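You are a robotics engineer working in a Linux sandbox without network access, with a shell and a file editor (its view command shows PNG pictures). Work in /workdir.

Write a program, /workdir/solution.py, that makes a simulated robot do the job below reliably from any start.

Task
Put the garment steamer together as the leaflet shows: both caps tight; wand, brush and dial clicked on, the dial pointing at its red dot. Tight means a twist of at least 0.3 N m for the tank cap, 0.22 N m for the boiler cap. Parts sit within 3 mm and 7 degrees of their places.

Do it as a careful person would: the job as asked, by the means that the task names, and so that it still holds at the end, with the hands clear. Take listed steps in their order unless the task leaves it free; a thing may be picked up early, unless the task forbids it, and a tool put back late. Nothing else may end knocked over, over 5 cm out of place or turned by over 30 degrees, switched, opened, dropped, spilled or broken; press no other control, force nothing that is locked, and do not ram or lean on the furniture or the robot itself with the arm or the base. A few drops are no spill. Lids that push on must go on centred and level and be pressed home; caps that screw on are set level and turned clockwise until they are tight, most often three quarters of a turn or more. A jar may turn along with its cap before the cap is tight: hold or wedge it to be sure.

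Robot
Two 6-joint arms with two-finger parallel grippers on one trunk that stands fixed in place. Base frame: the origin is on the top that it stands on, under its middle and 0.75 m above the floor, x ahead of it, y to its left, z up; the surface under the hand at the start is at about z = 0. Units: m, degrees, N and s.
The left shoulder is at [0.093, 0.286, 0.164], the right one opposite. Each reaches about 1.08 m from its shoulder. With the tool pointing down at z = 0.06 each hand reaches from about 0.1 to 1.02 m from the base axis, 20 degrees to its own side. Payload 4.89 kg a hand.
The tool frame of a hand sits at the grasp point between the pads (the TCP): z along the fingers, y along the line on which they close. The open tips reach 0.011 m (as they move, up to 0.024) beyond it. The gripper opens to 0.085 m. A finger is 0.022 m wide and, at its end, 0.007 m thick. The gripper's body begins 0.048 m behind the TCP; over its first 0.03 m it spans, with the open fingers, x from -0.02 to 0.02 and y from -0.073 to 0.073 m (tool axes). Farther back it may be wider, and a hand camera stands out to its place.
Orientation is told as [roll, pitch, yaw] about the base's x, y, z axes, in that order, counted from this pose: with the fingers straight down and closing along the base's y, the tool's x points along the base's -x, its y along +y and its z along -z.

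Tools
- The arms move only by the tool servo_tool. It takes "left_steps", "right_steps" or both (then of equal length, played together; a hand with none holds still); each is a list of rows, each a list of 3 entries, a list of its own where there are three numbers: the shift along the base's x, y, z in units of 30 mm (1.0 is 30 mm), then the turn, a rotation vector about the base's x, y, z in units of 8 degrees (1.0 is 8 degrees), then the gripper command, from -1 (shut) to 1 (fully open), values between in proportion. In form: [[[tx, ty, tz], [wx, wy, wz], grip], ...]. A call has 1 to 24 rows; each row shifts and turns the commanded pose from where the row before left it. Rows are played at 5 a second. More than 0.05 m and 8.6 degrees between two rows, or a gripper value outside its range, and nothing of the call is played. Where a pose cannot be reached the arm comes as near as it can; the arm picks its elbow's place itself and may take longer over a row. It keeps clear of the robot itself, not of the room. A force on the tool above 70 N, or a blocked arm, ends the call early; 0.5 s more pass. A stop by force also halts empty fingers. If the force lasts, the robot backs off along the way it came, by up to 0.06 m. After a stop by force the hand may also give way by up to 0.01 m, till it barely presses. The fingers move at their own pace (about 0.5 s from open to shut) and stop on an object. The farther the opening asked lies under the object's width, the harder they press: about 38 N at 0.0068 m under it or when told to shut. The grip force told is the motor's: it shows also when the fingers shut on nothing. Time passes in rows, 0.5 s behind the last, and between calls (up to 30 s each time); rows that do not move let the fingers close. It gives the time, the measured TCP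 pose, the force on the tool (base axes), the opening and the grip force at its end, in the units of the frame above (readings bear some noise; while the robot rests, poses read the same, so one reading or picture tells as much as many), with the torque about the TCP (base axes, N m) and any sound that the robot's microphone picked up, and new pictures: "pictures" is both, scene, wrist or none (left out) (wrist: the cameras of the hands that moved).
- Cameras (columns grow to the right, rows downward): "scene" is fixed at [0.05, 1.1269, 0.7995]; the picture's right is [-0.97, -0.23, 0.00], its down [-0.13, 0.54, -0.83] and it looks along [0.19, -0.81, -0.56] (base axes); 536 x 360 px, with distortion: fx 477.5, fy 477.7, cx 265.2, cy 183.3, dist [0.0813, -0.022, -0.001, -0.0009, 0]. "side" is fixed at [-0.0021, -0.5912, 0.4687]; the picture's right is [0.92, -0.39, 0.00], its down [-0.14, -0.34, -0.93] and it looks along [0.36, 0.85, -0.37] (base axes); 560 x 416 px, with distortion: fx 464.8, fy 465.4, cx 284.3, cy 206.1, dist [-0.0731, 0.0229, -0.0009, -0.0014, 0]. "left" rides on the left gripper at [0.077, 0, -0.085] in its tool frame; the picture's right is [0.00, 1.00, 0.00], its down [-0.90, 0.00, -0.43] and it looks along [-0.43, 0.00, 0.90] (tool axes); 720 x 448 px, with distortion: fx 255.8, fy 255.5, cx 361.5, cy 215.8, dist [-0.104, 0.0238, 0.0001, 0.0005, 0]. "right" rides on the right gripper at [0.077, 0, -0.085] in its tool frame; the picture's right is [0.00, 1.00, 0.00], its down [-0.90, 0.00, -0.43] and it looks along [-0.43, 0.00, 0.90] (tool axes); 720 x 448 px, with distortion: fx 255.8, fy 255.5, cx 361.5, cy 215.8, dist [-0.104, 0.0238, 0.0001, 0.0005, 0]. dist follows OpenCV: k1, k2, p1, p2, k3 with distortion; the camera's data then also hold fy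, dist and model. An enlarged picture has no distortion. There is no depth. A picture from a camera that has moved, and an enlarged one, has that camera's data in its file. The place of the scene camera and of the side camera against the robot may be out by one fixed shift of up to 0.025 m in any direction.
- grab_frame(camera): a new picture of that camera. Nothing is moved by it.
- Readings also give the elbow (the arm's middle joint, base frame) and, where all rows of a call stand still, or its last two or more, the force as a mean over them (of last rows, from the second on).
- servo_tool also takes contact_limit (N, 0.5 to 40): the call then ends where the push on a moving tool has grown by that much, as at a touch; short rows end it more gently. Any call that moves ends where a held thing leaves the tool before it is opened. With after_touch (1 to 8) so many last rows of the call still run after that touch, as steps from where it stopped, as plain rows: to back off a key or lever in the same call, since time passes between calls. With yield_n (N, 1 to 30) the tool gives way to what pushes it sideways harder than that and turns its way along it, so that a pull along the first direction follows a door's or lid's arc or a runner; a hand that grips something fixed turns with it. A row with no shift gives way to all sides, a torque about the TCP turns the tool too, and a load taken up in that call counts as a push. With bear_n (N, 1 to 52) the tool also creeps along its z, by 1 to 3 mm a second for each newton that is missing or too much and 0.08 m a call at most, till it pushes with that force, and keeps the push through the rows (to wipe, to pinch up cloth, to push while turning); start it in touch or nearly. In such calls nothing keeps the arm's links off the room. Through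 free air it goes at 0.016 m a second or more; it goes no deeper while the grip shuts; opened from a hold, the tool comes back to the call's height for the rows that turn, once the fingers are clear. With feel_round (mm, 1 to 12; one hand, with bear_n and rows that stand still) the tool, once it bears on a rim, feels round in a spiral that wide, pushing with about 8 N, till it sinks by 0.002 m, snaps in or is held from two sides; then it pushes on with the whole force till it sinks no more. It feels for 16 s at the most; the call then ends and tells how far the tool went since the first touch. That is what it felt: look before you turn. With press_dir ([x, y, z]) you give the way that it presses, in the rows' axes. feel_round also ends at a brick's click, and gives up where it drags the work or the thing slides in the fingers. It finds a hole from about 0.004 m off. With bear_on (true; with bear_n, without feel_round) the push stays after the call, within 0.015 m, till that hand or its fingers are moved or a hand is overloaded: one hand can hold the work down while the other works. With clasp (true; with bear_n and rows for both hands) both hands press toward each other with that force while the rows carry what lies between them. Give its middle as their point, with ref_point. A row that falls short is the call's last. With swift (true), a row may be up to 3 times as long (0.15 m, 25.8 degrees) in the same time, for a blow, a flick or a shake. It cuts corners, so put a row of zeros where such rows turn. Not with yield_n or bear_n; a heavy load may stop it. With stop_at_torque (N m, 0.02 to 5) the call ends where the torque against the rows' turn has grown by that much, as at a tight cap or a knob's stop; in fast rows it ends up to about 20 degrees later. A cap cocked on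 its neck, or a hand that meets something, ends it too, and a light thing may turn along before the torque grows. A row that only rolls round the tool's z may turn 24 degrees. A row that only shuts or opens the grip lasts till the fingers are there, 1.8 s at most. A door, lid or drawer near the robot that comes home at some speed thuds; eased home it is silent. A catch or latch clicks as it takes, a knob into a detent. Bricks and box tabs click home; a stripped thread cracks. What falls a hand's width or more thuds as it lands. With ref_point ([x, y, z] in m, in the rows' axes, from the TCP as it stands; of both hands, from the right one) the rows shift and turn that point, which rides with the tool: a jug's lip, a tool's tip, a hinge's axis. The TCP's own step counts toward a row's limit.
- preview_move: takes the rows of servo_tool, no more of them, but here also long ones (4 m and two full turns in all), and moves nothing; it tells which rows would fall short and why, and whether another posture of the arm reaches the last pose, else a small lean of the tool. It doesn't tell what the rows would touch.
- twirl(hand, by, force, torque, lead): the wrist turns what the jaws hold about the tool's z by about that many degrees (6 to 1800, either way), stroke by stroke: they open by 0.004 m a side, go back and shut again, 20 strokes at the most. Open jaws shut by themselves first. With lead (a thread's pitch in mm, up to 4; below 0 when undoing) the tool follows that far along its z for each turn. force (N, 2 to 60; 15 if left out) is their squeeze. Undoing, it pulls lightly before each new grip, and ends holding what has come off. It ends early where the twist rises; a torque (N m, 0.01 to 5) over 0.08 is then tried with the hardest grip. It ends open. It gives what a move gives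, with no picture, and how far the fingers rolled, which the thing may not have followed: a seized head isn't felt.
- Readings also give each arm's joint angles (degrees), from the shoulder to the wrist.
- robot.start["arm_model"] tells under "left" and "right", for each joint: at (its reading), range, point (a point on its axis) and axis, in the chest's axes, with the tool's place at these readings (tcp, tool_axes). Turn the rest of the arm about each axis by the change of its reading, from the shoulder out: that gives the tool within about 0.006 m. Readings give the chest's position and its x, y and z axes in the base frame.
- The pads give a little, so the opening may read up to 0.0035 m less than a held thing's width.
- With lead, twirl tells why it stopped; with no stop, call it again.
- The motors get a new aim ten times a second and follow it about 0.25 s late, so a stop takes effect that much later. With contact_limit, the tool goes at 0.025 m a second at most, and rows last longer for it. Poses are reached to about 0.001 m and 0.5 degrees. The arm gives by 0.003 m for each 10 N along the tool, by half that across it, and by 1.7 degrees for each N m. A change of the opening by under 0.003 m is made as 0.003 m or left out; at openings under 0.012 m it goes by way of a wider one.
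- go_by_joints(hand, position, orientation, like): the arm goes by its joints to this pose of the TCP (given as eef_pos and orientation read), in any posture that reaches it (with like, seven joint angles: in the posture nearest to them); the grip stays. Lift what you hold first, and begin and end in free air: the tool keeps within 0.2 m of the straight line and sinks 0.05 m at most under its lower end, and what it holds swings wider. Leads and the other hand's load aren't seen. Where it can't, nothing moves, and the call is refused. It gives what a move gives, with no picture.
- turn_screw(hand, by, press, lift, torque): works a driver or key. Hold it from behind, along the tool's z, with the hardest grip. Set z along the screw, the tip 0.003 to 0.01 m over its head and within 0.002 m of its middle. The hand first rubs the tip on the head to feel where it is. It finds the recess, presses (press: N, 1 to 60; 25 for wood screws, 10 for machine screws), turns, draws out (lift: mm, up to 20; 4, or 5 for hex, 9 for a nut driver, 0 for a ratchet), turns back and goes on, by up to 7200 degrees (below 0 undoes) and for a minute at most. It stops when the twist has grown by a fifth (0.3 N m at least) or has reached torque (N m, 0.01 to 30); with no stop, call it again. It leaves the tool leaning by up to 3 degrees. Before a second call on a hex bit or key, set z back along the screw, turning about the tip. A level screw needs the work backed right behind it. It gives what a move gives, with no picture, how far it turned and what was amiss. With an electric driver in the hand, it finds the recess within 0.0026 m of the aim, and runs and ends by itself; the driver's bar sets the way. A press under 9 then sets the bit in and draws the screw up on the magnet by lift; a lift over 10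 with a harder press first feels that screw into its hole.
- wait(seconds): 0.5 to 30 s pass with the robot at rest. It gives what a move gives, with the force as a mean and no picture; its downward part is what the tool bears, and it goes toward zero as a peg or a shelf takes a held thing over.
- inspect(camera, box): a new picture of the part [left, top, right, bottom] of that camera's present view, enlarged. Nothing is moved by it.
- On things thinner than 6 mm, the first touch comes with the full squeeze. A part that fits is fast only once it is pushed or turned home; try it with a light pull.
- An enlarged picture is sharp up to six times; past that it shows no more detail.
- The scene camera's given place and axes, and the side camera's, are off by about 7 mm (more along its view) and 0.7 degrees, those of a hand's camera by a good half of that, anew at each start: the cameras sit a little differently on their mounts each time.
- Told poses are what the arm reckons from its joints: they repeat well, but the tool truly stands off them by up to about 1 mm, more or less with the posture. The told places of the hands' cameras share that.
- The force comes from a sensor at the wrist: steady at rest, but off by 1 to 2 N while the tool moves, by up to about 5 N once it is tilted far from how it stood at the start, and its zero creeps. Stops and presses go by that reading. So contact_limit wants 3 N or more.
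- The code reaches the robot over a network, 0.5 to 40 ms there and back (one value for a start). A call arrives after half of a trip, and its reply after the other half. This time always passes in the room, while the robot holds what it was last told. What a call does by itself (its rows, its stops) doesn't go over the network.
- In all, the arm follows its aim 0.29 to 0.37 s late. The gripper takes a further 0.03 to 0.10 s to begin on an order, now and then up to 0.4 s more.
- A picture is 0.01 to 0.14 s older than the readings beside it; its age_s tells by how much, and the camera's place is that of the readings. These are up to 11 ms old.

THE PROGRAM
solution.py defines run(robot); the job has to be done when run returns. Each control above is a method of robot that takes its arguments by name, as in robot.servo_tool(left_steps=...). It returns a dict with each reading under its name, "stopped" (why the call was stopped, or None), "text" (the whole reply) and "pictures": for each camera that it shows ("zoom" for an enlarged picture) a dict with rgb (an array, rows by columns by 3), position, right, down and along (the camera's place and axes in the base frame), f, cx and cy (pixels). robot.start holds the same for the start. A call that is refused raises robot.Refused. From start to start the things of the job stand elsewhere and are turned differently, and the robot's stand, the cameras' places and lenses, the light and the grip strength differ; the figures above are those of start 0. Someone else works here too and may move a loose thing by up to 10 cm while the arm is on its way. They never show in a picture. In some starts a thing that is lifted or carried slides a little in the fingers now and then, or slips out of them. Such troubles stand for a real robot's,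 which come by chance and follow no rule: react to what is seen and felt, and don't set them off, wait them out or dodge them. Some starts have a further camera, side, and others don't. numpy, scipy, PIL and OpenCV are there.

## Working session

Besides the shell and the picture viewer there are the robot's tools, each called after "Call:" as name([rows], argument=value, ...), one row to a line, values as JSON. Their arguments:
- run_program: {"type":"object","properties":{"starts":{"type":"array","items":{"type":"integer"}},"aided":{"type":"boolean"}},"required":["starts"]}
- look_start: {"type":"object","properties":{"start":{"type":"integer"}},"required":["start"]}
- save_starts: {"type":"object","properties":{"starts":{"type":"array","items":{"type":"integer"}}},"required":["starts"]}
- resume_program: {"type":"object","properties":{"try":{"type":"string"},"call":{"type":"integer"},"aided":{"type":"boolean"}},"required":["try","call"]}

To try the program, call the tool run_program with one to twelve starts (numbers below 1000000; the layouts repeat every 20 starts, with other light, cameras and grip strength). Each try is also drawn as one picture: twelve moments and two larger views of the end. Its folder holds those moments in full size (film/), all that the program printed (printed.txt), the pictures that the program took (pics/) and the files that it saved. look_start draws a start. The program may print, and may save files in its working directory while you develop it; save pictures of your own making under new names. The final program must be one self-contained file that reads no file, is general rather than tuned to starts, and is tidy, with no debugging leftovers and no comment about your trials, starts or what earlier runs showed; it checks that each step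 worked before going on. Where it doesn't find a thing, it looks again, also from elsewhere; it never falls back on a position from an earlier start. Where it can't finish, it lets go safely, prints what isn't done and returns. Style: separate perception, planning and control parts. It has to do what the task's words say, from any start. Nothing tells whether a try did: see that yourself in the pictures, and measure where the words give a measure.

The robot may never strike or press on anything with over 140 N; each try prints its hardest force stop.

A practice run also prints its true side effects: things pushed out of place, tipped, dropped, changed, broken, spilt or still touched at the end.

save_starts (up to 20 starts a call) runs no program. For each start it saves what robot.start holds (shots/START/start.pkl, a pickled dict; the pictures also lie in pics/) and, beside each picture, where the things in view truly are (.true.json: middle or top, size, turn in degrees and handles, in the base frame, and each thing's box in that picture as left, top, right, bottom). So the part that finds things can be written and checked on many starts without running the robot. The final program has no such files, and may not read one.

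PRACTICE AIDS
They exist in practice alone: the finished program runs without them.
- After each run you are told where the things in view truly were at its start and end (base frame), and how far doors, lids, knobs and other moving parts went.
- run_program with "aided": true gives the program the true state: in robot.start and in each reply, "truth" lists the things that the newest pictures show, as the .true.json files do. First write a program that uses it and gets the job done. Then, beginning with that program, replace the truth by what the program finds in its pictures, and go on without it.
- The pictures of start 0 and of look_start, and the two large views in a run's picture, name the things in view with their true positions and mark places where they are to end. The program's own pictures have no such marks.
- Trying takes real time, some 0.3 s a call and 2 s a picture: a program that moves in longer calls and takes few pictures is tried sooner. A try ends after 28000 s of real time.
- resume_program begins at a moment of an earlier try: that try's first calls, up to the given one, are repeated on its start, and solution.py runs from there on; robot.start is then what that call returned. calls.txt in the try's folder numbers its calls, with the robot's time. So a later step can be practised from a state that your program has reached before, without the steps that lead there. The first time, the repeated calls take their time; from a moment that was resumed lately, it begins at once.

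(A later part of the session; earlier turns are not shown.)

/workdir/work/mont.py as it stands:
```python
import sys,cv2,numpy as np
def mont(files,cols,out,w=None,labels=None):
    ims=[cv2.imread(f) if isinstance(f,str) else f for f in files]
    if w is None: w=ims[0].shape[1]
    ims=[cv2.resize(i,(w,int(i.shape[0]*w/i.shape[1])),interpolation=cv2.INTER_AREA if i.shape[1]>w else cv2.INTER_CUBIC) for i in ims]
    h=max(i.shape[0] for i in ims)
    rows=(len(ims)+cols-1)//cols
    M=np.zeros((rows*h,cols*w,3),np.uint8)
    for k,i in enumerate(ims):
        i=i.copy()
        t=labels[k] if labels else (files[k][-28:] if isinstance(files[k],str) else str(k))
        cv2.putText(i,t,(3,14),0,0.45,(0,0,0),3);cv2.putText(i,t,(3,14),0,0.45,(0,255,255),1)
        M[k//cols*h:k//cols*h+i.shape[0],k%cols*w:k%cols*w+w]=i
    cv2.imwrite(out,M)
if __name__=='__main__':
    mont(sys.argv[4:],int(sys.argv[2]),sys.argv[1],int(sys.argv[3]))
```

```bash
cd /workdir/work; cat src/d_plan.py src/e_control.py
```

```text
# ------------------------------------------------------------------------------------------------
# Planning
# ------------------------------------------------------------------------------------------------

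LEAN = 56  # how far the hand may lean from straight down


class Trouble(Exception):
    """A step did not go as planned."""


class Wrist:
    """Ties a pose of the tool to the places of the wrist's joints and to the last one's angle, its roll."""

    RANGE = 168
    RADIUS = 0.065

    def __init__(self, start, side):
        model = start["arm_model"][side]
        points, along = np.array(model["point"]), np.array(model["tool_axes"][2])
        self.length = (model["tcp"] - points[-2]) @ along
        centre = model["tcp"] - self.length * along
        self.offset = (centre - points[0]) @ model["axis"][1]
        self.links = np.linalg.norm(points[-2] - centre), (points[-3] - points[-2]) @ model["axis"][1]
        self.column = (start["chest position"] + points[0]) * [1, 1, 0]

    def _axes(self, position, along):
        """The axis of the elbow, and the tool's x at no roll."""
        centre = position - self.length * along - self.column
        pan = heading(centre) - math.degrees(math.asin(np.clip(self.offset / np.hypot(*centre[:2]), -1, 1)))
        elbow = turn(z=pan)[:3, 1]
        return elbow, unit(np.cross(elbow, along))

    def pose(self, position, along, roll):
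        x = self._axes(position, along)[1]
        T = shift(*position)
        T[:3, :3] = np.c_[x, np.cross(along, x), along]
        return T @ turn(z=roll)

    def roll(self, T):
        return heading((inv(self.pose(T[:3, 3], T[:3, 2], 0)) @ T)[:, 0])

    def joints(self, T):
        """Points along the middle of the wrist's housings."""
        elbow, x = self._axes(T[:3, 3], T[:3, 2])
        steps = [T[:3, 3] - self.length * T[:3, 2], *[self.links[0] / 2 * x] * 2, *[self.links[1] / 2 * elbow] * 2]
        return np.cumsum(steps, axis=0)

    def between(self, start, goal, shares):
        """Poses on the straight way from start to goal, along which the last joint stays in range."""
        first, last = self.roll(start), self.roll(goal)
        mixes = ((share, start + share * (goal - start)) for share in shares)
        return [self.pose(T[:3, 3], unit(T[:3, 2]), first + share * (last - first)) for share, T in mixes]

    def swung(self, pan, reach, height):
        """The pose, fingers down, with the whole arm swung round to `pan`."""
        return shift(*self.column) @ turn(z=pan) @ shift(reach, self.offset, height) @ DOWN


class Planner:
    """Chooses holds, viewpoints and routes that keep clear of what is known to stand about."""

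    BACK = 0.555      # the boxes at the back of the bench begin here
    CLUTTER = 0.12    # to the sides of the job's things, other things may pile up this high
    RIM = 0.01        # the height of the trays' rims
    CEILING = 0.38

    def __init__(self, scene, wrist):
        self.scene, self.wrist = scene, wrist
        self.blocked = []  # poses of the tool at which the fingers met something unforeseen

    def _room(self, points, without):
        """How far points keep from the things and from the bounds of the work area."""
        bodies = self.scene.bodies()
        x, y, z = points.T
        farthest, across = [T[0, 3] + 0.03 for _, T in bodies], [T[1, 3] for _, T in bodies] or [0]
        outside = np.maximum(min(across) - y, y - max(across)) - 0.06
        least = min(max([self.BACK, *farthest]) - x.max(), (z - np.minimum(outside, self.CLUTTER)).min())
        for shape, T in self.scene.bodies(without):
            local = apply(inv(T), points)
            near = np.all((local > shape.low - 0.08) & (local < shape.high + 0.08), axis=1)
            if near.any():
                least = min(least, shape.distance(local[near]).min())
        return least

    def clearance(self, tool, gap, handled=None):
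        """How much room the hand and its load have. At a part that is `handled`, the fingers may come low."""
        points, load = [gripper(gap).skin, CAMERA_BODY.skin], self.scene.load
        if load and not handled:
            points.append(apply(load.pose, load.part.shape.skin))
        points, joints = apply(tool, np.concatenate(points)), self.wrist.joints(tool)
        lowest = CAMERA_BODY.lowest(tool) if handled else points[:, 2].min()
        least = min(self._room(points, handled), lowest - self.RIM)
        if tilt(tool) < 170:
            least = min(least, min(self._room(joints, None), joints[:, 2].min() - self.RIM) - Wrist.RADIUS)
        return least

    def clear_above(self, tool, gap):
        """The pose, raised until the hand is free there."""
        for height in np.arange(0, max(self.CEILING - tool[2, 3], MM), 0.01):
            if self.clearance(raised(tool, height), gap) > 15 * MM:
                return raised(tool, height)
        return None

    def route(self, start, goal, gap):
        """Up, across and down again, no higher than is needed."""
        length = np.linalg.norm((goal - start)[:2, 3])
        swing = abs(self.wrist.roll(goal) - self.wrist.roll(start)) + angle_between(start[:3, 2], goal[:3, 2])
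        if length < 5 * MM and swing < 3:
            return [goal]
        shares = np.linspace(0, 1, int(length / 0.012 + swing / 8) + 2)
        for level in np.arange(max(start[2, 3], goal[2, 3], 0.06), self.CEILING, 0.01):
            ends = [raised(T, level - T[2, 3]) for T in (start, goal)]
            needed = min([12 * MM] + [self.clearance(raised(T, 0.5), gap) - MM for T in ends])
            if all(self.clearance(T, gap) > needed for T in self.wrist.between(*ends, shares)):
                return [end for end, T in zip(ends, (start, goal)) if level > T[2, 3] + MM] + [goal]
        raise Trouble("there is no free way")

    def vantage(self, point, azimuth, back, height, gap):
        """A free pose with the camera `height` over a point and `back` from it towards `azimuth`."""
        for swerve, nearer in itertools.product((0, 20, -20, 45, -45, 90, -90, 180), (0, 0.04)):
            tool = shift(*point) @ turn(z=azimuth + swerve) @ shift(back, 0, height) @ turn(x=180) @ shift(*-CAMERA_AT)
            tool = shift(x=-nearer) @ tool
            if abs(self.wrist.roll(tool)) < Wrist.RANGE and (free := self.clear_above(tool, gap)) is not None:
                return free
        raise Trouble("there is no free place to look from")

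    def _merit(self, hold, T, roll):
        """Rates the hand's pose at a part that is at T, by its clearance and the wrist's way from `roll`."""
        tool, gap = hold.tool_at(T), hold.grip.open_gap
        if abs(self.wrist.roll(tool)) > Wrist.RANGE or tilt(tool) < 180 - LEAN:
            return -np.inf
        near = stand_off(hold, T)
        way = tool, (tool + near) / 2, near, raised(near, 0.03), raised(near, 0.07)
        least = min(self.clearance(pose, gap, hold.part) for pose in way)
        if least < 2 * MM:
            return -np.inf
        blocked = sum(np.linalg.norm((tool - other)[:3, 3]) < 15 * MM and abs(tool[:3, 1] @ other[:3, 1]) > 0.85
                      and angle_between(tool[:3, 2], other[:3, 2]) < 10 for other in self.blocked)
        return min(least / MM, 14) - abs(self.wrist.roll(tool) - roll) / 40 - 30 * blocked

    def hold(self, part, tool, doubt=None):
        """The best way to take a part: to fit it if it stands upright, or else to turn it over.

        `doubt` rates the ground under fingertips that come down lower than a tray's rim.
        """
        T, grip = self.scene.poses[part], part.grip
        holds = [Hold(part, grip, inv(frame @ DOWN @ shift(z=-tip_reach(grip.held_gap)))) for frame in grip.frames()]
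        if tilt(T) > 170 and not part.pinches:
            T = self.scene.poses[part] = T @ shift(z=part.shape.high[2]) @ turn(x=180)

        def merit(hold):
            taking = hold.tool_at(T)
            rating = self._merit(hold, T, self.wrist.roll(tool))
            if doubt and rating > -np.inf and gripper(grip.held_gap).lowest(taking) < self.RIM - 2 * MM:
                rating -= sum(doubt(apply(taking, footprint(grip, side))) for side in (-1, 1))
            if part.marks and rating > -np.inf:
                rating += self._merit(hold, self.scene.seat(part), self.wrist.roll(taking))
            return rating

        best = best_by(merit, holds) or self._turning_hold(part, T, self.wrist.roll(tool))
        if best is None:
            raise Trouble("it cannot be reached")
        return best

    def _turning_hold(self, part, T, roll):
        """A hold that stands a fallen part up, or else lays it where that can be done next."""
        options = pinch_holds(part, T)
        merits = [self._merit(hold, T, roll) - min(tilt(hold.rest), 30) + hold.depth / MM / 10 for hold in options]
        for hold in [options[i] for i in np.argsort(merits)[::-1] if merits[i] > -np.inf][:16]:
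            if tilt(hold.rest) < 1 and not part.stands and self._merit(hold, self.scene.seat(part), roll) > 0:
                return dataclasses.replace(hold, rest=None)
            if self.landing(hold, T) is not None:
                return hold
        return None

    def landing(self, hold, T):
        """A free pose in which a held part, now at T, can be put down as its hold says; or None."""
        scene, part, shape = self.scene, hold.part, hold.part.shape
        spots = [shift(*origin[:3, 3]) for other, origin in scene.origins.items() if not other.holder]
        if shape.lowest(T) < self.RIM:
            spots.append(shift(*apply(T, shape.middle)[:2], shape.lowest(T)))
        if TANK not in scene.fitted:
            spots.append(scene.seat(TANK))
        rest = shift(*-apply(hold.rest, shape.middle)[:2]) @ hold.rest
        sequels = [later for later in pinch_holds(part, rest) if tilt(later.rest) < 1] if tilt(rest) > 1 else None
        roll = self.wrist.roll(hold.tool_at(T))

        def merit(pose):
            room = self._room(apply(raised(pose, 12 * MM), shape.skin), part)
            rating = self._merit(hold, pose, roll) + room / MM / 4 if room > 6 * MM else -np.inf
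            if sequels is not None and rating > -np.inf:
                rating += max((self._merit(later, pose, roll) for later in sequels), default=-np.inf)
            return rating

        return best_by(merit, [spot @ turn(z=yaw) @ rest for spot in spots for yaw in range(0, 360, 30)])

    def spin(self, tool):
        """The turn about its seat with which the load is best put on; a cap is left room to be screwed."""
        load, part = self.scene.load, self.scene.load.part
        roll = -Wrist.RANGE if part.twist else self.wrist.roll(tool)
        spins = [turn(z=angle) for angle in ([0] if part.marks else range(0, 360, 10))]
        best = best_by(lambda spin: self._merit(load, self.scene.seat(part) @ spin, roll), spins)
        if best is None:
            load.rest = np.eye(4)
            raise Trouble("its seat cannot be reached with this hold")
        return best


def best_by(merit, options):
    """The option with the highest merit; None if there is none that will do."""
    merits = [merit(option) for option in options]
    return options[int(np.argmax(merits))] if max(merits, default=-np.inf) > -np.inf else None


def pinch_holds(part, T):
    """The holds on a part that lies at T, each with a rest in which the hand could put it down again."""
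    holds = []
    for grip in part.pinches:
        level = [frame for frame in grip.frames() if abs((T @ frame)[2, 1]) < (0.14 if part.round else 0.3)]
        for frame, lean in itertools.product(level[::len(level) // 12 + 1], range(0, 360, 9)):
            tips = frame @ turn(y=lean) @ DOWN
            spin = turn(z=-heading(frame[:, 0])) if part.round else np.eye(4)
            for rest in (rest @ spin for rest in part.rests):
                leans = 180 - tilt(T @ tips), 180 - tilt(rest @ tips)
                turned = angle_between(rest[2, :3], T[2, :3]) > 45
                if max(leans) < (LEAN if turned else 23) and tilt(rest) < 135:
                    holds += deepest(Hold(part, grip, inv(tips), rest), T)
    return holds


def deepest(hold, T):
    """The hold, given for the fingertips, as deep as the part and the floor allow; none if none does."""
    shape, grip = hold.part.shape, hold.grip
    shut, opened = gripper(grip.held_gap), gripper(grip.open_gap)
    for deeper in np.arange(12, -4, -2) * MM:
        trial = dataclasses.replace(hold, pose=shift(z=tip_reach(grip.held_gap) - deeper) @ hold.pose)
        way = (shift(z=back) @ trial.pose for back in np.linspace(0, trial.depth, 5))
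        if (shut.lowest(trial.tool_at(T)) > shape.lowest(T) + MM and shut.lowest(trial.tool_at(hold.rest)) > MM
                and all(opened.distance(apply(pose, shape.skin)).min() > 0.5 * MM for pose in way)):
            return [trial]
    return []


def stand_off(hold, T):
    """The tool's pose with the fingertips drawn back clear of a part at T."""
    return hold.tool_at(T) @ shift(z=-hold.depth - 12 * MM)


def footprint(grip, side):
    """The points, in the tool frame, over which a fingertip comes down and closes."""
    across = side * np.linspace((grip.width / 2 + 2) * MM, grip.open_gap / 2 + 11 * MM, 24)
    return np.array(list(itertools.product(np.linspace(-13, 13, 14) * MM, across, [tip_reach(grip.held_gap)])))


# ------------------------------------------------------------------------------------------------
# Control
# ------------------------------------------------------------------------------------------------

class Arm:
    """One arm: its `pose` as measured, and its `aim`, from which the rows of a move are counted."""

    def __init__(self, robot, side):
        self.robot, self.side = robot, side
        self.wrist = Wrist(robot.start, side)
        self.opening, self.clicked = FULL_GAP, False
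        self._read(robot.start)

    def _read(self, reply):
        self.pose = shift(*reply[f"{self.side}_eef_pos"])
        self.pose[:3, :3] = Rotation.from_euler("xyz", reply[f"{self.side}_orientation"], degrees=True).as_matrix()
        self.pose = self.aim = self.pose @ DOWN
        self.gap, self.gripping = reply[f"{self.side}_finger_gap"], reply[f"{self.side}_gripper_force"] > 0.6
        self.stopped, self.text = reply["stopped"], reply["text"]
        self.slipped = "left the tool" in self.text
        self.clicked |= any(line.startswith("heard") and ("snap" in line or "click" in line)
                            for line in self.text.splitlines())

    def _call(self, control, **arguments):
        try:
            self._read(control(**arguments))
        except self.robot.Refused as refusal:
            raise Trouble(str(refusal)) from refusal

    def _play(self, steps, goal=None, **options):
        """Plays steps, each a shift and a rotation vector, until they end at `goal` or are stopped."""
        grip = float(np.clip(2 * self.opening / FULL_GAP - 1, -1, 1))
        rows = [[(step[:3] / 0.03).tolist(), (step[3:] / 8).tolist(), grip] for step in steps]
        for first in range(0, len(rows), 24):
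            self._call(self.robot.servo_tool, **{f"{self.side}_steps": rows[first:first + 24]}, **options)
            if self.stopped:
                return
        if goal is not None:
            self.aim = goal

    def _steps(self, goal, stride, ramp_rows):
        """The fewest steps to the goal that are short enough, with gentle ends."""
        for count in itertools.count(1):
            sizes = np.minimum(np.minimum(np.arange(count) + 1, count - np.arange(count)), ramp_rows)
            poses = [self.aim, *self.wrist.between(self.aim, goal, np.cumsum(sizes) / sizes.sum())]
            steps = np.array([np.r_[(b - a)[:3, 3], rotation_vector(b @ inv(a))] for a, b in zip(poses, poses[1:])])
            if np.linalg.norm(steps[:, :3], axis=1).max() <= stride and np.linalg.norm(steps[:, 3:], axis=1).max() < 8.4:
                return steps

    def move(self, goal, stride=45 * MM):
        far = np.linalg.norm((goal - self.aim)[:2, 3]) > 0.02
        self._play(self._steps(goal, stride, 2), goal)
        if self.stopped:
            raise Trouble(self.stopped)
        if np.linalg.norm((goal - self.pose)[:3, 3]) > 15 * MM:
            raise Trouble("the arm fell short of its aim")
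        if far:  # The joints' scatter averages out; a lasting offset is taken up by degrees.
            self.aim = self.wrist.between(goal, self.pose, [0.3])[0]

    def lift(self, height, stride=45 * MM):
        self.move(raised(self.aim, height), stride)

    def probe(self, goal, force, stride=4 * MM):
        """Moves until the goal is reached or something pushes back; tells whether something did."""
        self._play(self._steps(goal, stride, 1), goal, contact_limit=force)
        if self.stopped and "as much as was asked" not in self.stopped:
            raise Trouble(self.stopped)
        return bool(self.stopped)

    def feel_in(self, force):
        self._play([np.zeros(6)] * 2, bear_n=force, feel_round=4, press_dir=[0, 0, -1])

    def set_opening(self, opening):
        if abs(opening - self.opening) > MM:
            self.opening = opening
            self._play([np.zeros(6)], self.aim)

    def start_thread(self, angle):
        """Turns clockwise under a light push."""
        self._play([np.r_[0, 0, 0, 12 * self.pose[:3, 2]]] * int(angle / 12), bear_n=6, stop_at_torque=0.15)

    def tighten(self, twist, pitch):
        """Screws on, stroke by stroke; tells whether the twist was reached."""
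        self._call(self.robot.twirl, hand=self.side, by=1200, force=25, torque=twist, lead=pitch)
        self.opening = self.gap
        return "rose to the torque" in self.text


class Camera:
    """The hand camera, and the correction that its told place needs."""

    def __init__(self, robot, arm):
        self.robot, self.arm = robot, arm
        self.wide = View(robot.start["pictures"][arm.side], np.eye(4), None)
        self.on_tool = inv(arm.pose) @ self.wide.pose
        self.mount = np.eye(4)

    def view(self, points, load):
        """An enlarged picture that holds the points, or else all that lies before the fingers."""
        size = np.array(self.wide.rgb.shape[1::-1])
        low, high = np.array([0.19, 0]) * size, np.array([0.81, 0.62]) * size
        if points is not None:
            self.wide.pose = self.arm.pose @ self.on_tool
            uv = np.clip(self.wide.pixels(points), 0, size)
            low, high = uv.min(0), uv.max(0)
        half = size / 2 * np.clip(((high - low) / size).max(), 1 / 6, 0.8)
        middle = np.clip((low + high) / 2, half, size - half)
        box = [int(v) for v in (*(middle - half), *(middle + half))]
        picture = self.robot.inspect(camera=self.arm.side, box=box)["pictures"]["zoom"]
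        held = [(load.part.shape, self.arm.pose @ load.pose)] if load else []
        return View(picture, self.mount, [(gripper(self.arm.gap), self.arm.pose), *held])
```

```bash
cd /workdir/work; cat src/f_job.py; cat dbg.py; cat lg.sh
```

```text
# ------------------------------------------------------------------------------------------------
# The job
# ------------------------------------------------------------------------------------------------

# Places of the TCP (x, y, yaw) from which the bench is looked over: first the middle, then further out.
STATIONS = ([(0.3, 0.26, 0), (0.4, 0.26, 0), (0.4, 0.08, 0), (0.3, 0.08, 0), (0.3, -0.1, 0), (0.4, -0.1, 0)],
            [(0.4, -0.1, 90), (0.2, -0.1, 90), (0.42, 0.08, 180), (0.25, 0.08, 180), (0.2, 0.26, -90), (0.38, 0.26, -90)])
STATION_HEIGHT = 0.28
ATTEMPTS = 6


class Job:
    def __init__(self, robot):
        self.arm, self.idle_arm = Arm(robot, "right"), Arm(robot, "left")
        self.camera = Camera(robot, self.arm)
        self.scene = Scene()
        self.planner = Planner(self.scene, self.arm.wrist)
        self.calibrated = False

    # Getting about and looking

    def make_room(self):
        """Swings the idle arm round to the back, away from the bench."""
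        self.arm.move(shift(0.33, 0, 0.3) @ DOWN)
        for pan, reach in ((15, 0.33), (65, 0.33), (115, 0.33), (165, 0.42)):
            self.idle_arm.move(self.idle_arm.wrist.swung(pan, reach, 0.36))

    def go(self, goal):
        for waypoint in self.planner.route(self.arm.aim, goal, self.arm.gap):
            self.arm.move(waypoint, 30 * MM if self.scene.load else 48 * MM)
            self.check_grip()

    def view(self, points=None):
        return self.camera.view(points, self.scene.load)

    def look(self, points, azimuth, back=0.02, height=0.13):
        """A view of the points from above, with the camera `back` from them towards `azimuth`."""
        top = np.r_[points.mean(0)[:2], points[:, 2].max()]
        self.go(self.planner.vantage(top, azimuth, back, height, self.arm.gap))
        return self.view(points)

    def survey(self, wanted):
        """Looks the bench over and notes where the things are, until the wanted one is among them."""
        views = []
        for stations in STATIONS:
            for x, y, yaw in stations:
                self.go(self.planner.clear_above(shift(x, y, STATION_HEIGHT) @ turn(z=yaw) @ DOWN, self.arm.gap))
                views.append(self.view())
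            if wanted is BASE and not self.scene.find_base(views):
                continue
            if not self.calibrated:
                self.calibrate(views)
            self.scene.find_parts(views, wanted)
            if wanted in self.scene.poses:
                return
        raise Trouble(f"the {wanted.name} is nowhere to be seen")

    def calibrate(self, views):
        """Learns how the camera sits on the hand, from views of the base from four sides."""
        middle = apply(self.scene.poses[BASE], np.array([0, 0, 0.05]))
        around = []
        for azimuth in (120, 210, 300, 20):
            self.go(self.planner.vantage(middle, azimuth, 0.03, 0.2, self.arm.gap))
            around.append(self.view())
        mount = self.scene.calibrate(views + around)
        if mount is None:
            raise Trouble("the base did not stay in its place")
        self.camera.mount, self.calibrated = mount, True

    def locate(self, part):
        """Measures a part from above, after a new search if it has moved. Returns the view."""
        for _ in range(3):
            if part not in self.scene.poses:
                self.survey(part)
            T = self.scene.poses[part]
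            azimuth = heading(self.planner.hold(part, self.arm.pose).tool_at(T)[:, 0])
            view = self.look(part.shape.box(T, 10 * MM), azimuth)
            if self.scene.confirm(part, [view]):
                return view
        raise Trouble("it is not where it seemed to be")

    def find_front(self, part, overhead):
        """Tells front from back by the marks, with a look from the side if they face that way."""
        self.scene.face(part, overhead)
        sides = [self.scene.poses[part] @ turn(z=angle) for angle in (0, 180)]
        for T in sorted(sides, key=lambda T: T[0, :3] @ part.marks.normal):
            if part not in self.scene.faced:
                spots = apply(T, np.array(part.marks.spots) * MM)
                region = np.r_[spots - 0.02, spots + 0.02]
                self.scene.face(part, self.look(region, heading(T[:3, :3] @ part.marks.normal), 0.11, 0.11))
        if part not in self.scene.faced:
            raise Trouble("its front cannot be told from its back")

    # Handling

    def take(self, part):
        """Finds a part and closes the fingers on it."""
        scene, arm = self.scene, self.arm
        overhead = self.locate(part)
        if part.marks and (tilt(scene.poses[part]) < LEAN or not part.stands):
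            self.find_front(part, overhead)
        hold = self.planner.hold(part, arm.pose, functools.partial(unevenness, overhead))
        arm.set_opening(hold.grip.open_gap)
        self.go(stand_off(hold, scene.poses[part]))
        if not scene.confirm(part, [overhead, self.view(part.shape.box(scene.poses[part], 6 * MM))]):
            raise Trouble("it has moved")
        T = scene.poses[part]
        goal = hold.tool_at(T)
        if arm.probe(goal, 6, 5 * MM) and np.linalg.norm((goal - arm.pose)[:3, 3]) > hold.depth / 4:
            self.planner.blocked.append(goal)
            raise Trouble("the fingers met something")
        arm.set_opening((hold.grip.width - hold.grip.squeeze) * MM)
        # The pads centre and square the part; along them it stays as it stood.
        error = inv(arm.pose) @ goal
        hold.pose = shift(error[0, 3], 0, error[2, 3]) @ turn(y=rotation_vector(error)[1]) @ hold.pose
        scene.origins.setdefault(part, scene.poses.pop(part))
        scene.load = hold
        self.check_grip()

    def check_grip(self):
        load, arm = self.scene.load, self.arm
        if load and not (arm.gripping and load.grip.held_gap - 4 * MM < arm.gap < (load.grip.width + 4) * MM):
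            self.scene.lose_load()
            raise Trouble("it is not properly in the fingers")

    def check_load(self):
        """Looks how the load sits in the fingers. One that has nearly slid out is to be taken anew."""
        load = self.scene.load
        view = self.view(load.part.shape.box(self.arm.pose @ shift(z=6 * MM) @ load.pose, 8 * MM))
        self.scene.measure_load(view, self.arm.gap)
        if load.rest is None and load.depth < 4 * MM:
            load.rest = np.eye(4)
            raise Trouble("it has slid too far in the fingers")

    def lift_off(self):
        if self.arm.probe(raised(self.arm.aim, 0.025), 10, 5 * MM):
            raise Trouble("it is caught on something")
        self.check_grip()

    def set_down(self):
        """Puts the load down on a free, level place, the way up that its hold says."""
        load, arm = self.scene.load, self.arm
        landing = self.planner.landing(load, arm.pose @ load.pose)
        if landing is None:
            raise Trouble("there is no room to put it down")
        self.lift_off()
        self.go(raised(load.tool_at(landing), 0.02))
        self.check_load()
        self.go(raised(load.tool_at(landing), 0.012))
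        arm.probe(raised(load.tool_at(landing), -8 * MM), 4, 3 * MM)
        self.release(raised(landing, max((arm.pose @ load.pose - landing)[2, 3] - 2 * MM, 0)))

    def release(self, T):
        """Opens the fingers from the load, which is left at T, and draws the hand back."""
        load, arm = self.scene.load, self.arm
        self.scene.load, self.scene.poses[load.part] = None, T
        arm.set_opening(max(arm.opening, load.grip.open_gap))
        arm.move(arm.aim @ shift(z=-load.depth - 14 * MM), 15 * MM)

    def back_off(self):
        """Brings the hand into free air after trouble. A part that is caught is left where it is."""
        scene, arm = self.scene, self.arm
        if scene.load and not arm.gripping:
            scene.lose_load()
        if scene.load and scene.load.rest is None and arm.slipped:
            scene.load.rest = np.eye(4)
        if arm.gripping and not scene.load:
            arm.set_opening(min(arm.gap + 10 * MM, FULL_GAP))
        if arm.probe(arm.aim @ shift(z=-0.04), 10, 5 * MM) and scene.load:
            self.release(arm.pose @ scene.load.pose)

    # Fitting

    def site(self, part):
        """Points round the place where a part meets its host."""
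        reach = part.shape.high[:2].max() + 20 * MM
        corners = np.array(list(itertools.product((-reach, reach), (-reach, reach), (part.entry * MM,))))
        return apply(self.scene.seat(part), corners)

    def load_is_down(self):
        """Whether the load has gone into its place as far as it does before it is fastened."""
        load = self.scene.load
        return self.arm.clicked or self.scene.misfit(load.part, self.arm.pose @ load.pose)[1] < load.part.loose + 2.5

    def insert(self, part):
        """Carries the load over its host, lines it up by sight and lowers it until it rests."""
        scene, arm = self.scene, self.arm
        self.lift_off()
        arm.clicked = False

        def above_seat(height):
            return scene.load.tool_at(scene.seat(part) @ shift(z=height * MM) @ spin)

        for _ in range(3):
            spin = self.planner.spin(arm.pose)
            overhead = self.look(self.site(part), heading(above_seat(0)[:, 0]), 0)
            self.check_load()
            if scene.confirm_host(part.host, [overhead]):
                break
            self.survey(BASE)
        for _ in range(3):
            self.go(above_seat(part.entry + 10))
            self.check_load()
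            if not scene.confirm_host(part.host, [overhead, self.view(self.site(part))]):
                raise Trouble(f"the {part.host.name} is not where it was")
            for height in (part.entry + 3, -4):
                if arm.probe(above_seat(height), 10 if part.clicks else 5, 3 * MM):
                    break
            if not self.load_is_down():
                self.check_grip()
                arm.feel_in(12)
            way_out = max(above_seat(part.entry + 10)[2, 3] - arm.aim[2, 3], 0)
            if self.load_is_down() or arm.probe(raised(arm.aim, way_out), 8, 3 * MM):
                return
            overhead = self.view(self.site(part))
        scene.load.rest = np.eye(4)
        raise Trouble("it does not go on")

    def screw_on(self, part, fresh):
        """Screws the held cap on with the wrist in line with it; tells whether it came tight."""
        load, arm = self.scene.load, self.arm
        foot = (arm.pose @ load.pose)[:3, 3]
        grip_height = part.grip.tips[2] * MM + tip_reach(part.grip.held_gap)
        square = arm.wrist.pose(foot + grip_height * UP, -UP, arm.wrist.roll(arm.pose))
        if np.linalg.norm((square - arm.pose)[:2, 3]) > MM or tilt(arm.pose) < 179:
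            shut = arm.opening
            arm.set_opening(part.grip.open_gap)
            arm.move(square, 3 * MM)
            arm.set_opening(shut)
            load.pose = inv(arm.pose) @ shift(*foot)
        if fresh:
            arm.start_thread(min(300, Wrist.RANGE - arm.wrist.roll(arm.pose)))
        tight = arm.tighten(part.twist + 0.15, part.pitch)
        self.release(self.scene.seat(part))
        return tight

    def click_on(self, part):
        """Pushes the held part home, with the shut fingers if need be; tells whether it clicked."""
        load, arm = self.scene.load, self.arm
        turned = heading((inv(self.scene.seat(part)) @ arm.pose @ load.pose)[:, 0])
        if part.round and abs(turned) > 2:
            arm.move(arm.aim @ turn(z=turned), 2 * MM)
        if not arm.clicked:
            arm.probe(raised(arm.aim, -14 * MM), 17, 2 * MM)
        self.release(self.scene.seat(part))
        if not arm.clicked and tilt(arm.pose) > 165:
            above = arm.aim
            arm.set_opening(0)
            arm.probe(raised(above, -25 * MM), 30, 2 * MM)
            arm.move(above, 10 * MM)
            arm.set_opening(part.grip.open_gap)
        return arm.clicked

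    def looks_home(self, part):
        """Checks by sight that a part is in its place; a second look from elsewhere settles a doubt."""
        region = np.r_[self.site(part), part.shape.box(self.scene.seat(part), 10 * MM)]
        first = self.view(region)
        if self.scene.confirm_seated(part, [first]):
            return True
        self.scene.poses.setdefault(part, self.scene.seat(part))
        return self.scene.confirm_seated(part, [first, self.look(region, heading(self.arm.pose[:, 0]) + 90, 0.07)])

    def install(self, part):
        """Fits one part and checks it by sight; raises Trouble if this attempt fails."""
        scene = self.scene
        for _ in range(4):
            if not scene.load:
                self.take(part)
            if scene.load.rest is None:
                break
            self.set_down()
        else:
            raise Trouble("it does not stay upright")
        fresh = not scene.engaged(part, self.arm.pose @ scene.load.pose)
        if fresh:
            self.insert(part)
        if part.twist:
            fast = self.screw_on(part, fresh)
        elif part.clicks:
            fast = self.click_on(part)
        else:
            fast = True
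            self.release(scene.seat(part))
        if not (self.looks_home(part) and fast):
            raise Trouble("it is not home")
        scene.fitted.append(part)
        self.arm.clicked = False

    def persist(self, step, thing):
        for _ in range(ATTEMPTS):
            try:
                return step(thing)
            except Trouble as trouble:
                print(f"{thing.name}: {trouble}")
                with contextlib.suppress(Trouble):
                    self.back_off()
        raise Trouble(f"gave up on the {thing.name}")

    def run(self):
        self.make_room()
        self.persist(self.survey, BASE)
        for part in STEPS:
            self.persist(self.install, part)
            print(f"{part.name}: fitted")

    def withdraw(self):
        """Leaves the hand empty and clear of the things."""
        with contextlib.suppress(Trouble):
            if self.scene.load:
                self.scene.load.rest = np.eye(4) if self.scene.load.rest is None else self.scene.load.rest
                self.set_down()
        with contextlib.suppress(Trouble):
            if self.scene.load:
                self.arm.probe(raised(self.arm.aim, -self.arm.aim[2, 3]), 4)
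                self.release(self.arm.pose @ self.scene.load.pose)
            self.arm.lift(0.05)


def run(robot):
    job = Job(robot)
    try:
        job.run()
    except Trouble as trouble:
        print(f"Stopped: {trouble}")
    job.withdraw()
    left = [part.name for part in STEPS if part not in job.scene.fitted]
    print(f"Not done: {', '.join(left)}" if left else "The steamer is put together.")


# ---- practice-only logging ----
import pickle as _pk, time as _time, traceback as _tb
_LOG = open("log.txt", "w", buffering=1)
_S = dict(t=0, truth={}, n=0, calls=0)
_NAME = {'base': 'steamer base', 'dial': 'steam dial', 'filter': 'filter cartridge', 'wand': 'steam wand', 'brush': 'fabric brush'}
def _log(*a): print("%6.1f #%d" % (_S['t'], _S['calls']), *a, file=_LOG)
def _d(T): return '(%.1f %.1f %.1f yaw %.1f tilt %.1f)' % (*(T[:3, 3] * 1e3), heading(T[:, 0]), angle_between(T[:3, 2], UP))
def _true(th):
    t = _S['truth'].get(_NAME.get(th.name, th.name))
    return '' if not t else 'TRUE %s yaw %s tilt %s z %s' % (t['centre'], t['yaw'], t['tilt'], t['foot_top_z'])
class _Proxy:
    def __init__(s, r): s._r = r; s.start = r.start; s.Refused = r.Refused
    def __getattr__(s, name):
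        def call(**kw):
            r = getattr(s._r, name)(**kw); _S['calls'] += 1
            _S['t'] = r.get('t', _S['t'])
            if 'truth' in r and name == 'inspect': _S['truth'] = {t['name']: t for t in r['truth']}
            if name in ('servo_tool', 'twirl') and 'left_steps' not in kw:
                extra = ' | '.join(l[:110] for l in r['text'].split('\n') if l and not l.startswith(('left_', 'right_', 'chest', 't:', 'right joints', 'truth')))
                opt = {k: v for k, v in kw.items() if k != 'right_steps'}
                _log('    .', name[:5], len(kw.get('right_steps', [])), opt or '', np.round(np.array(r['right_eef_pos']) * 1e3, 1).tolist(), r['right_orientation'], 'F', r['right_ft_force'], 'Tz', r['right_wrist_torque'][2], 'gap', round(r['right_finger_gap'] * 1e3, 1), r['right_gripper_force'], extra)
            return r
        return call
def _overlay(name, shape, T, v, others):
    im = v.rgb[:, :, ::-1].copy(); m = EdgeMatch(v, shape, T, others)
    if len(m.points) > 3:
        m.measure(T, 0.35 * MM)
        for u, g in zip(v.pixels(m.world), m.support().max(1)): cv2.circle(im, tuple(np.round(u * 16).astype(int).tolist()), 16, (0, int(255 * g), int(255 * (1 - g))), -1, cv2.LINE_AA, 4)
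    _S['n'] += 1; cv2.imwrite('o%03d_%s.jpg' % (_S['n'], name.replace(' ', '_')), im); return _S['n']
def _slim(v):
    return dict(png=cv2.imencode('.jpg', v.rgb, [1, 97])[1], pose=v.pose, focal=v.focal, centre=v.centre, tool=v.hand[0][1], gap=_S['job'].arm.gap, held=[(next(p.name for p in STEPS if p.shape is sh), T) for sh, T in v.hand[1:]])
def _wrap(cls, name, after):
    f = getattr(cls, name)
    def g(self, *a, **k):
        before = dict(self.poses) if cls is Scene else None
        load = self.load.pose if cls is Scene and self.load else None
        r = f(self, *a, **k); after(self, r, before, load, *a); return r
    setattr(cls, name, g)
def _confirm(s, r, before, load, th, views, *a):
    _pk.dump(dict(views=[_slim(v) for v in views], poses={t.name: T for t, T in before.items()}, fitted=[t.name for t in s.fitted]), open('c%03d.pkl' % (_S['n'] + 1), 'wb'))
    T = s.poses.get(th, before[th]); n = _overlay(th.name, th.shape, T, views[-1], s.bodies(th))
    _log('confirm', th.name, r, _d(T), [round(float(agreement(th.shape, T, [v], s.bodies(th))), 2) for v in views], 'o%d' % n, _true(th), np.round(s.misfit(th, T), 1).tolist() if th.host in s.poses and th in s.poses and s.misfit(th, T)[0] < 10 else '')
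def _load(s, r, before, load, view, gap):
    p = s.load.part; tool = view.hand[0][1]; T = tool @ np.diag([1, min(1, gap / (s.load.grip.width * MM)) if s.load.grip.soft else 1, 1, 1]) @ s.load.pose
    b = copy.copy(view); b.hand = view.hand[:1]
    n = _overlay('held ' + p.name, p.shape, T, b, []); e = s.load.pose @ inv(load)
    _log('load', p.name, round(float(agreement(p.shape, T, [b], [])), 2), 'moved', np.round((s.load.pose - load)[:3, 3] * 1e3, 1).tolist(), 'rot', rotation_vector(e).round(1).tolist(), 'depth %.1f' % (s.load.depth * 1e3), _d(tool @ s.load.pose), 'o%d' % n, _true(p))
def _parts(s, r, before, load, views, *a):
    _S['n'] += 1; _pk.dump(dict(views=[_slim(v) for v in views], poses={t.name: T for t, T in before.items()}, fitted=[t.name for t in s.fitted]), open('survey%03d.pkl' % _S['n'], 'wb'))
    _log('survey', _S['n'], 'missing:', [p.name for p in STEPS if p not in s.poses])
    for p in STEPS:
        if p in s.poses and s.poses[p] is not before.get(p): _log('  found', p.name, _d(s.poses[p]), round(float(s._judge(p, s.poses[p], views)[0]), 2))
def _host(s, r, before, load, th, views):
    _pk.dump(dict(views=[_slim(v) for v in views], poses={t.name: T for t, T in before.items()}, fitted=[t.name for t in s.fitted]), open('c%03d.pkl' % (_S['n'] + 1), 'wb'))
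    W, o = assembly(len(s.fitted)), s.bodies(BASE, *s.fitted); n = _overlay('host', W, s.poses[BASE], views[-1], o)
    _log('host', th.name, r, _d(s.poses[th]), [round(float(agreement(W, s.poses[BASE], [v], o)), 2) for v in views], 'o%d' % n, _true(th))
_wrap(Scene, 'confirm_host', _host); _wrap(Scene, 'confirm', _confirm); _wrap(Scene, 'measure_load', _load); _wrap(Scene, 'find_parts', _parts)
_wrap(Scene, 'calibrate', lambda s, r, *a: _log('calibrate', _d(s.poses[BASE]), None if r is None else ((r[:3, 3] * 1e3).round(1).tolist(), Rotation.from_matrix(r[:3, :3]).as_rotvec(degrees=True).round(2).tolist())))
_wrap(Scene, 'find_base', lambda s, r, *a: _log('find_base', r, _d(s.poses[BASE]) if r else ''))
_wrap(Scene, 'face', lambda s, r, b, l, p, v: _log('face', p.name, p in s.faced, _d(s.poses[p]), round(float(mark_contrast(p, s.poses[p], v, s.bodies(p))), 2)))
_measure = measure; _S['m'] = []
def measure(*a, **k):
    r = _measure(*a, **k); _S['m'] = _S['m'][-8:] + [r]; return r
_init = Job.__init__
def _job_init(self, robot): _init(self, robot); _S['job'] = self
Job.__init__ = _job_init
_print = print
def print(*a, **k):
    if 'file' in k: return _print(*a, **k)
    _log('>>>', *a)
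    if not str(a[0]).endswith(': fitted'): _print('%.0fs #%d' % (_S['t'], _S['calls']), *a)
_run = run
def run(robot):
    try: _run(_Proxy(robot))
    except Exception: _log(_tb.format_exc()); raise
#!/bin/bash
# lg.sh run from to
awk -v a=$2 -v b=$3 '{n=substr($2,2)+0; if(n>=a&&n<=b)print}' /workdir/runs/$1/log.txt | sed -E "s/stopped in row ([0-9]+) \(right hand\): the force on the tool changed.*commanded pose now */TOUCH\1/; s/'contact_limit'/lim/; s/, /,/g; s/ +/ /g" | cut -c1-${4:-250}
```

```bash
cd /workdir; ls runs | tail -15; grep -n "dial" runs/026_start81/log.txt | head -24 | cut -c1-230
```

```text
024_start70
024_start71
025_start69
026_start72
026_start73
026_start74
026_start75
026_start76
026_start77
026_start79
026_start80
026_start81
026_start82
026_start83
026_start84
20:  37.1 #27   found dial (211.6 282.5 4.3 yaw 0.0 tilt 0.0) 0.46
106: 220.1 #103 confirm dial True (211.9 282.1 3.6 yaw -0.3 tilt 0.0) [0.69] o26 TRUE [0.211, 0.282, 0.012] yaw -140.0 tilt 0 z [0.004, 0.02] 
107: 220.1 #103 face dial True (211.9 282.1 3.6 yaw -140.3 tilt 0.0) 0.19
111: 225.7 #107 confirm dial True (211.9 281.9 4.1 yaw -139.8 tilt 0.0) [0.79, 0.68] o27 TRUE [0.211, 0.282, 0.012] yaw -140.0 tilt 0 z [0.004, 0.02] 
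117: 236.0 #114 load dial 0.2 moved [0.0, 0.0, 0.0] rot [-0.0, -0.0, 0.0] depth 10.0 (425.0 180.6 75.1 yaw 68.1 tilt 0.3) o28 TRUE [0.425, 0.181, 0.082] yaw 72.0 tilt 0 z [0.074, 0.091]
121: 239.1 #117 load dial 0.07 moved [0.0, 0.0, 0.0] rot [-0.0, -0.0, 0.0] depth 10.0 (364.0 133.4 71.2 yaw 68.2 tilt 0.2) o30 TRUE [0.364, 0.134, 0.078] yaw 74.0 tilt 1 z [0.07, 0.087]
129: 246.5 #124 confirm dial True (364.4 133.2 50.8 yaw 72.2 tilt 0.0) [0.56] o33 TRUE [0.364, 0.133, 0.059] yaw 74.0 tilt 0 z [0.051, 0.067] [0.3, -1.0, 0.0, 4.3]
130: 246.5 #124 face dial True (364.4 133.2 50.8 yaw 76.2 tilt 0.0) 0.51
131: 246.5 #124 confirm dial True (364.4 133.3 50.6 yaw 75.1 tilt 0.0) [0.57] o34 TRUE [0.364, 0.133, 0.059] yaw 74.0 tilt 0 z [0.051, 0.067] [0.3, -1.2, 0.0, 7.2]
135: 251.0 #127 confirm dial True (364.1 133.1 51.3 yaw 72.9 tilt 0.0) [0.55, 0.57] o36 TRUE [0.364, 0.133, 0.059] yaw 74.0 tilt 0 z [0.051, 0.067] [0.1, -0.6, 0.0, 4.9]
136: 251.0 #127 face dial True (364.1 133.1 51.3 yaw 72.9 tilt 0.0) 0.69
137: 251.0 #127 confirm dial True (364.1 133.1 51.3 yaw 73.8 tilt 0.0) [0.55, 0.58] o37 TRUE [0.364, 0.133, 0.059] yaw 74.0 tilt 0 z [0.051, 0.067] [0.1, -0.6, 0.0, 5.8]
138: 251.0 #127 >>> dial: it is not home
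142: 257.1 #131 confirm dial True (364.1 133.0 50.1 yaw 73.8 tilt 0.0) [0.89] o38 TRUE [0.364, 0.133, 0.059] yaw 74.0 tilt 0 z [0.051, 0.067] [0.2, -1.7, 0.0, 5.8]
143: 257.1 #131 face dial True (364.1 133.0 50.1 yaw 73.8 tilt 0.0) 0.46
146: 259.6 #134 confirm dial True (364.1 132.9 51.1 yaw 73.5 tilt 0.0) [0.84, 0.55] o39 TRUE [0.364, 0.133, 0.059] yaw 74.0 tilt 0 z [0.051, 0.067] [0.3, -0.8, 0.0, 5.5]
153: 265.6 #140 confirm dial True (363.8 133.1 50.0 yaw 70.4 tilt 0.0) [0.61] o41 TRUE [0.364, 0.133, 0.059] yaw 74.0 tilt 0 z [0.051, 0.067] [0.4, -1.7, 0.0, 2.3]
154: 265.6 #140 face dial True (363.8 133.1 50.0 yaw 72.4 tilt 0.0) 0.65
155: 265.6 #140 confirm dial True (363.7 133.1 49.9 yaw 72.4 tilt 0.0) [0.64] o42 TRUE [0.364, 0.133, 0.059] yaw 74.0 tilt 0 z [0.051, 0.067] [0.5, -1.7, 0.0, 4.3]
160: 275.1 #144 confirm dial True (364.2 132.9 50.8 yaw 72.3 tilt 0.0) [0.55, 0.73] o44 TRUE [0.364, 0.133, 0.059] yaw 74.0 tilt 0 z [0.051, 0.067] [0.1, -0.8, 0.0, 4.3]
161: 275.1 #144 face dial True (364.2 132.9 50.8 yaw 69.2 tilt 0.0) 0.44
162: 275.1 #144 confirm dial True (364.2 132.9 50.8 yaw 72.6 tilt 0.0) [0.55, 0.73] o45 TRUE [0.364, 0.133, 0.059] yaw 74.0 tilt 0 z [0.051, 0.067] [0.1, -0.8, 0.0, 4.6]
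163: 275.1 #144 >>> dial: it is not home
167: 282.8 #148 confirm dial True (364.5 133.1 50.0 yaw 73.9 tilt 0.0) [0.89] o46 TRUE [0.364, 0.133, 0.059] yaw 74.0 tilt 0 z [0.051, 0.067] [0.3, -1.6, 0.0, 5.9]
```

```bash
cd /workdir; work/lg.sh 026_start81 106 124 200; python3 work/mont.py work/m.png 3 600 runs/026_start81/o026_*.jpg runs/026_start81/o027_*.jpg runs/026_start81/o028_*.jpg runs/026_start81/o030_*.jpg runs/026_start81/o033_*.jpg runs/026_start81/o038_*.jpg
```

```text
 225.7 #106 . servo 1 [211.9,281.9,55.4] [-0.2,-0.2,-170.2] F [-0.1,0.0,0.4] Tz 0.02 gap 40.7 0.0 
 225.7 #107 confirm dial True (211.9 281.9 4.1 yaw -139.8 tilt 0.0) [0.79,0.68] o27 TRUE [0.211,0.282,0.012] yaw -140.0 tilt 0 z [0.004,0.02] 
 227.5 #108 . servo 5 {lim: 6} [212.1,281.7,33.8] [-0.1,0.3,-169.7] F [-0.2,0.2,0.3] Tz 0.03 gap 40.7 0.0 
 228.5 #109 . servo 1 [212.1,281.6,34.0] [-0.2,-0.2,-169.7] F [-0.6,-0.5,1.5] Tz 0.01 gap 29.9 42.0 
 230.3 #110 . servo 6 {lim: 10} [211.9,281.8,59.2] [-0.2,-0.2,-169.7] F [0.0,-0.1,-0.5] Tz 0.01 gap 29.9 41.4 
 231.4 #111 . servo 2 [211.8,281.7,105.1] [0.0,-0.2,-169.7] F [-1.0,-0.3,-0.6] Tz -0.01 gap 29.9 41.8 
 236.0 #112 . servo 20 [425.0,180.6,105.0] [0.1,0.1,38.1] F [-0.7,0.1,0.2] Tz 0.03 gap 29.9 42.1 
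 236.0 #114 load dial 0.2 moved [0.0,0.0,0.0] rot [-0.0,-0.0,0.0] depth 10.0 (425.0 180.6 75.1 yaw 68.1 tilt 0.3) o28 TRUE [0.425,0.181,0.082] yaw 72.0 tilt 0 z [0.074,0.091]
 236.0 #114 host base True (319.5 102.6 0.8 yaw 68.0 tilt 0.0) [0.67] o29 TRUE [0.319,0.103,0.036] yaw 68.0 tilt 0 z [0.0,0.072]
 238.1 #115 . servo 4 [363.6,133.4,105.9] [0.1,0.0,38.2] F [-0.1,0.3,-0.1] Tz 0.02 gap 29.7 41.7 
 239.1 #116 . servo 1 [363.8,133.4,101.1] [-0.2,-0.2,38.2] F [-0.6,0.1,-0.1] Tz 0.02 gap 29.7 41.6 
 239.1 #117 load dial 0.07 moved [0.0,0.0,0.0] rot [-0.0,-0.0,0.0] depth 10.0 (364.0 133.4 71.2 yaw 68.2 tilt 0.2) o30 TRUE [0.364,0.134,0.078] yaw 74.0 tilt 1 z [0.07,0.087]
 239.1 #118 host base True (319.4 102.7 0.7 yaw 68.0 tilt 0.0) [0.67,0.87] o31 TRUE [0.319,0.103,0.036] yaw 68.0 tilt 0 z [0.0,0.072]
 240.9 #119 . servo 3 {lim: 10} [363.7,133.4,93.7] [-0.2,-0.3,38.2] F [-0.2,-0.2,0.3] Tz 0.03 gap 29.7 42.0 
 242.8 #120 . servo 6 {lim: 10} [363.5,133.1,82.5] [-0.2,-0.2,38.2] F [-0.7,-0.8,1.8] Tz 0.03 gap 29.7 41.7 TOUCH6l
 244.5 #121 . servo 8 {lim: 17} [363.5,132.8,81.4] [-0.3,-0.2,38.2] F [-0.8,-1.6,-1.0] Tz 0.0 gap 29.7 41.9 heard: snap | TOUCH6l
 245.5 #122 . servo 1 [363.5,133.6,82.3] [0.1,-0.6,38.2] F [-0.7,0.0,0.2] Tz 0.0 gap 40.5 0.0 
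 246.5 #123 . servo 2 [363.7,133.5,106.5] [0.1,-0.6,38.2] F [-0.4,-0.1,-0.1] Tz 0.02 gap 40.7 0.0 
 246.5 #124 host base True (319.4 102.8 0.7 yaw 68.0 tilt 0.0) [0.87] o32 TRUE [0.319,0.103,0.036] yaw 68.0 tilt 0 z [0.0,0.072]
 246.5 #124 confirm dial True (364.4 133.2 50.8 yaw 72.2 tilt 0.0) [0.56] o33 TRUE [0.364,0.133,0.059] yaw 74.0 tilt 0 z [0.051,0.067] [0.3,-1.0,0.0,4.3]
 246.5 #124 face dial True (364.4 133.2 50.8 yaw 76.2 tilt 0.0) 0.51
 246.5 #124 confirm dial True (364.4 133.3 50.6 yaw 75.1 tilt 0.0) [0.57] o34 TRUE [0.364,0.133,0.059] yaw 74.0 tilt 0 z [0.051,0.067] [0.3,-1.2,0.0,7.2]
```

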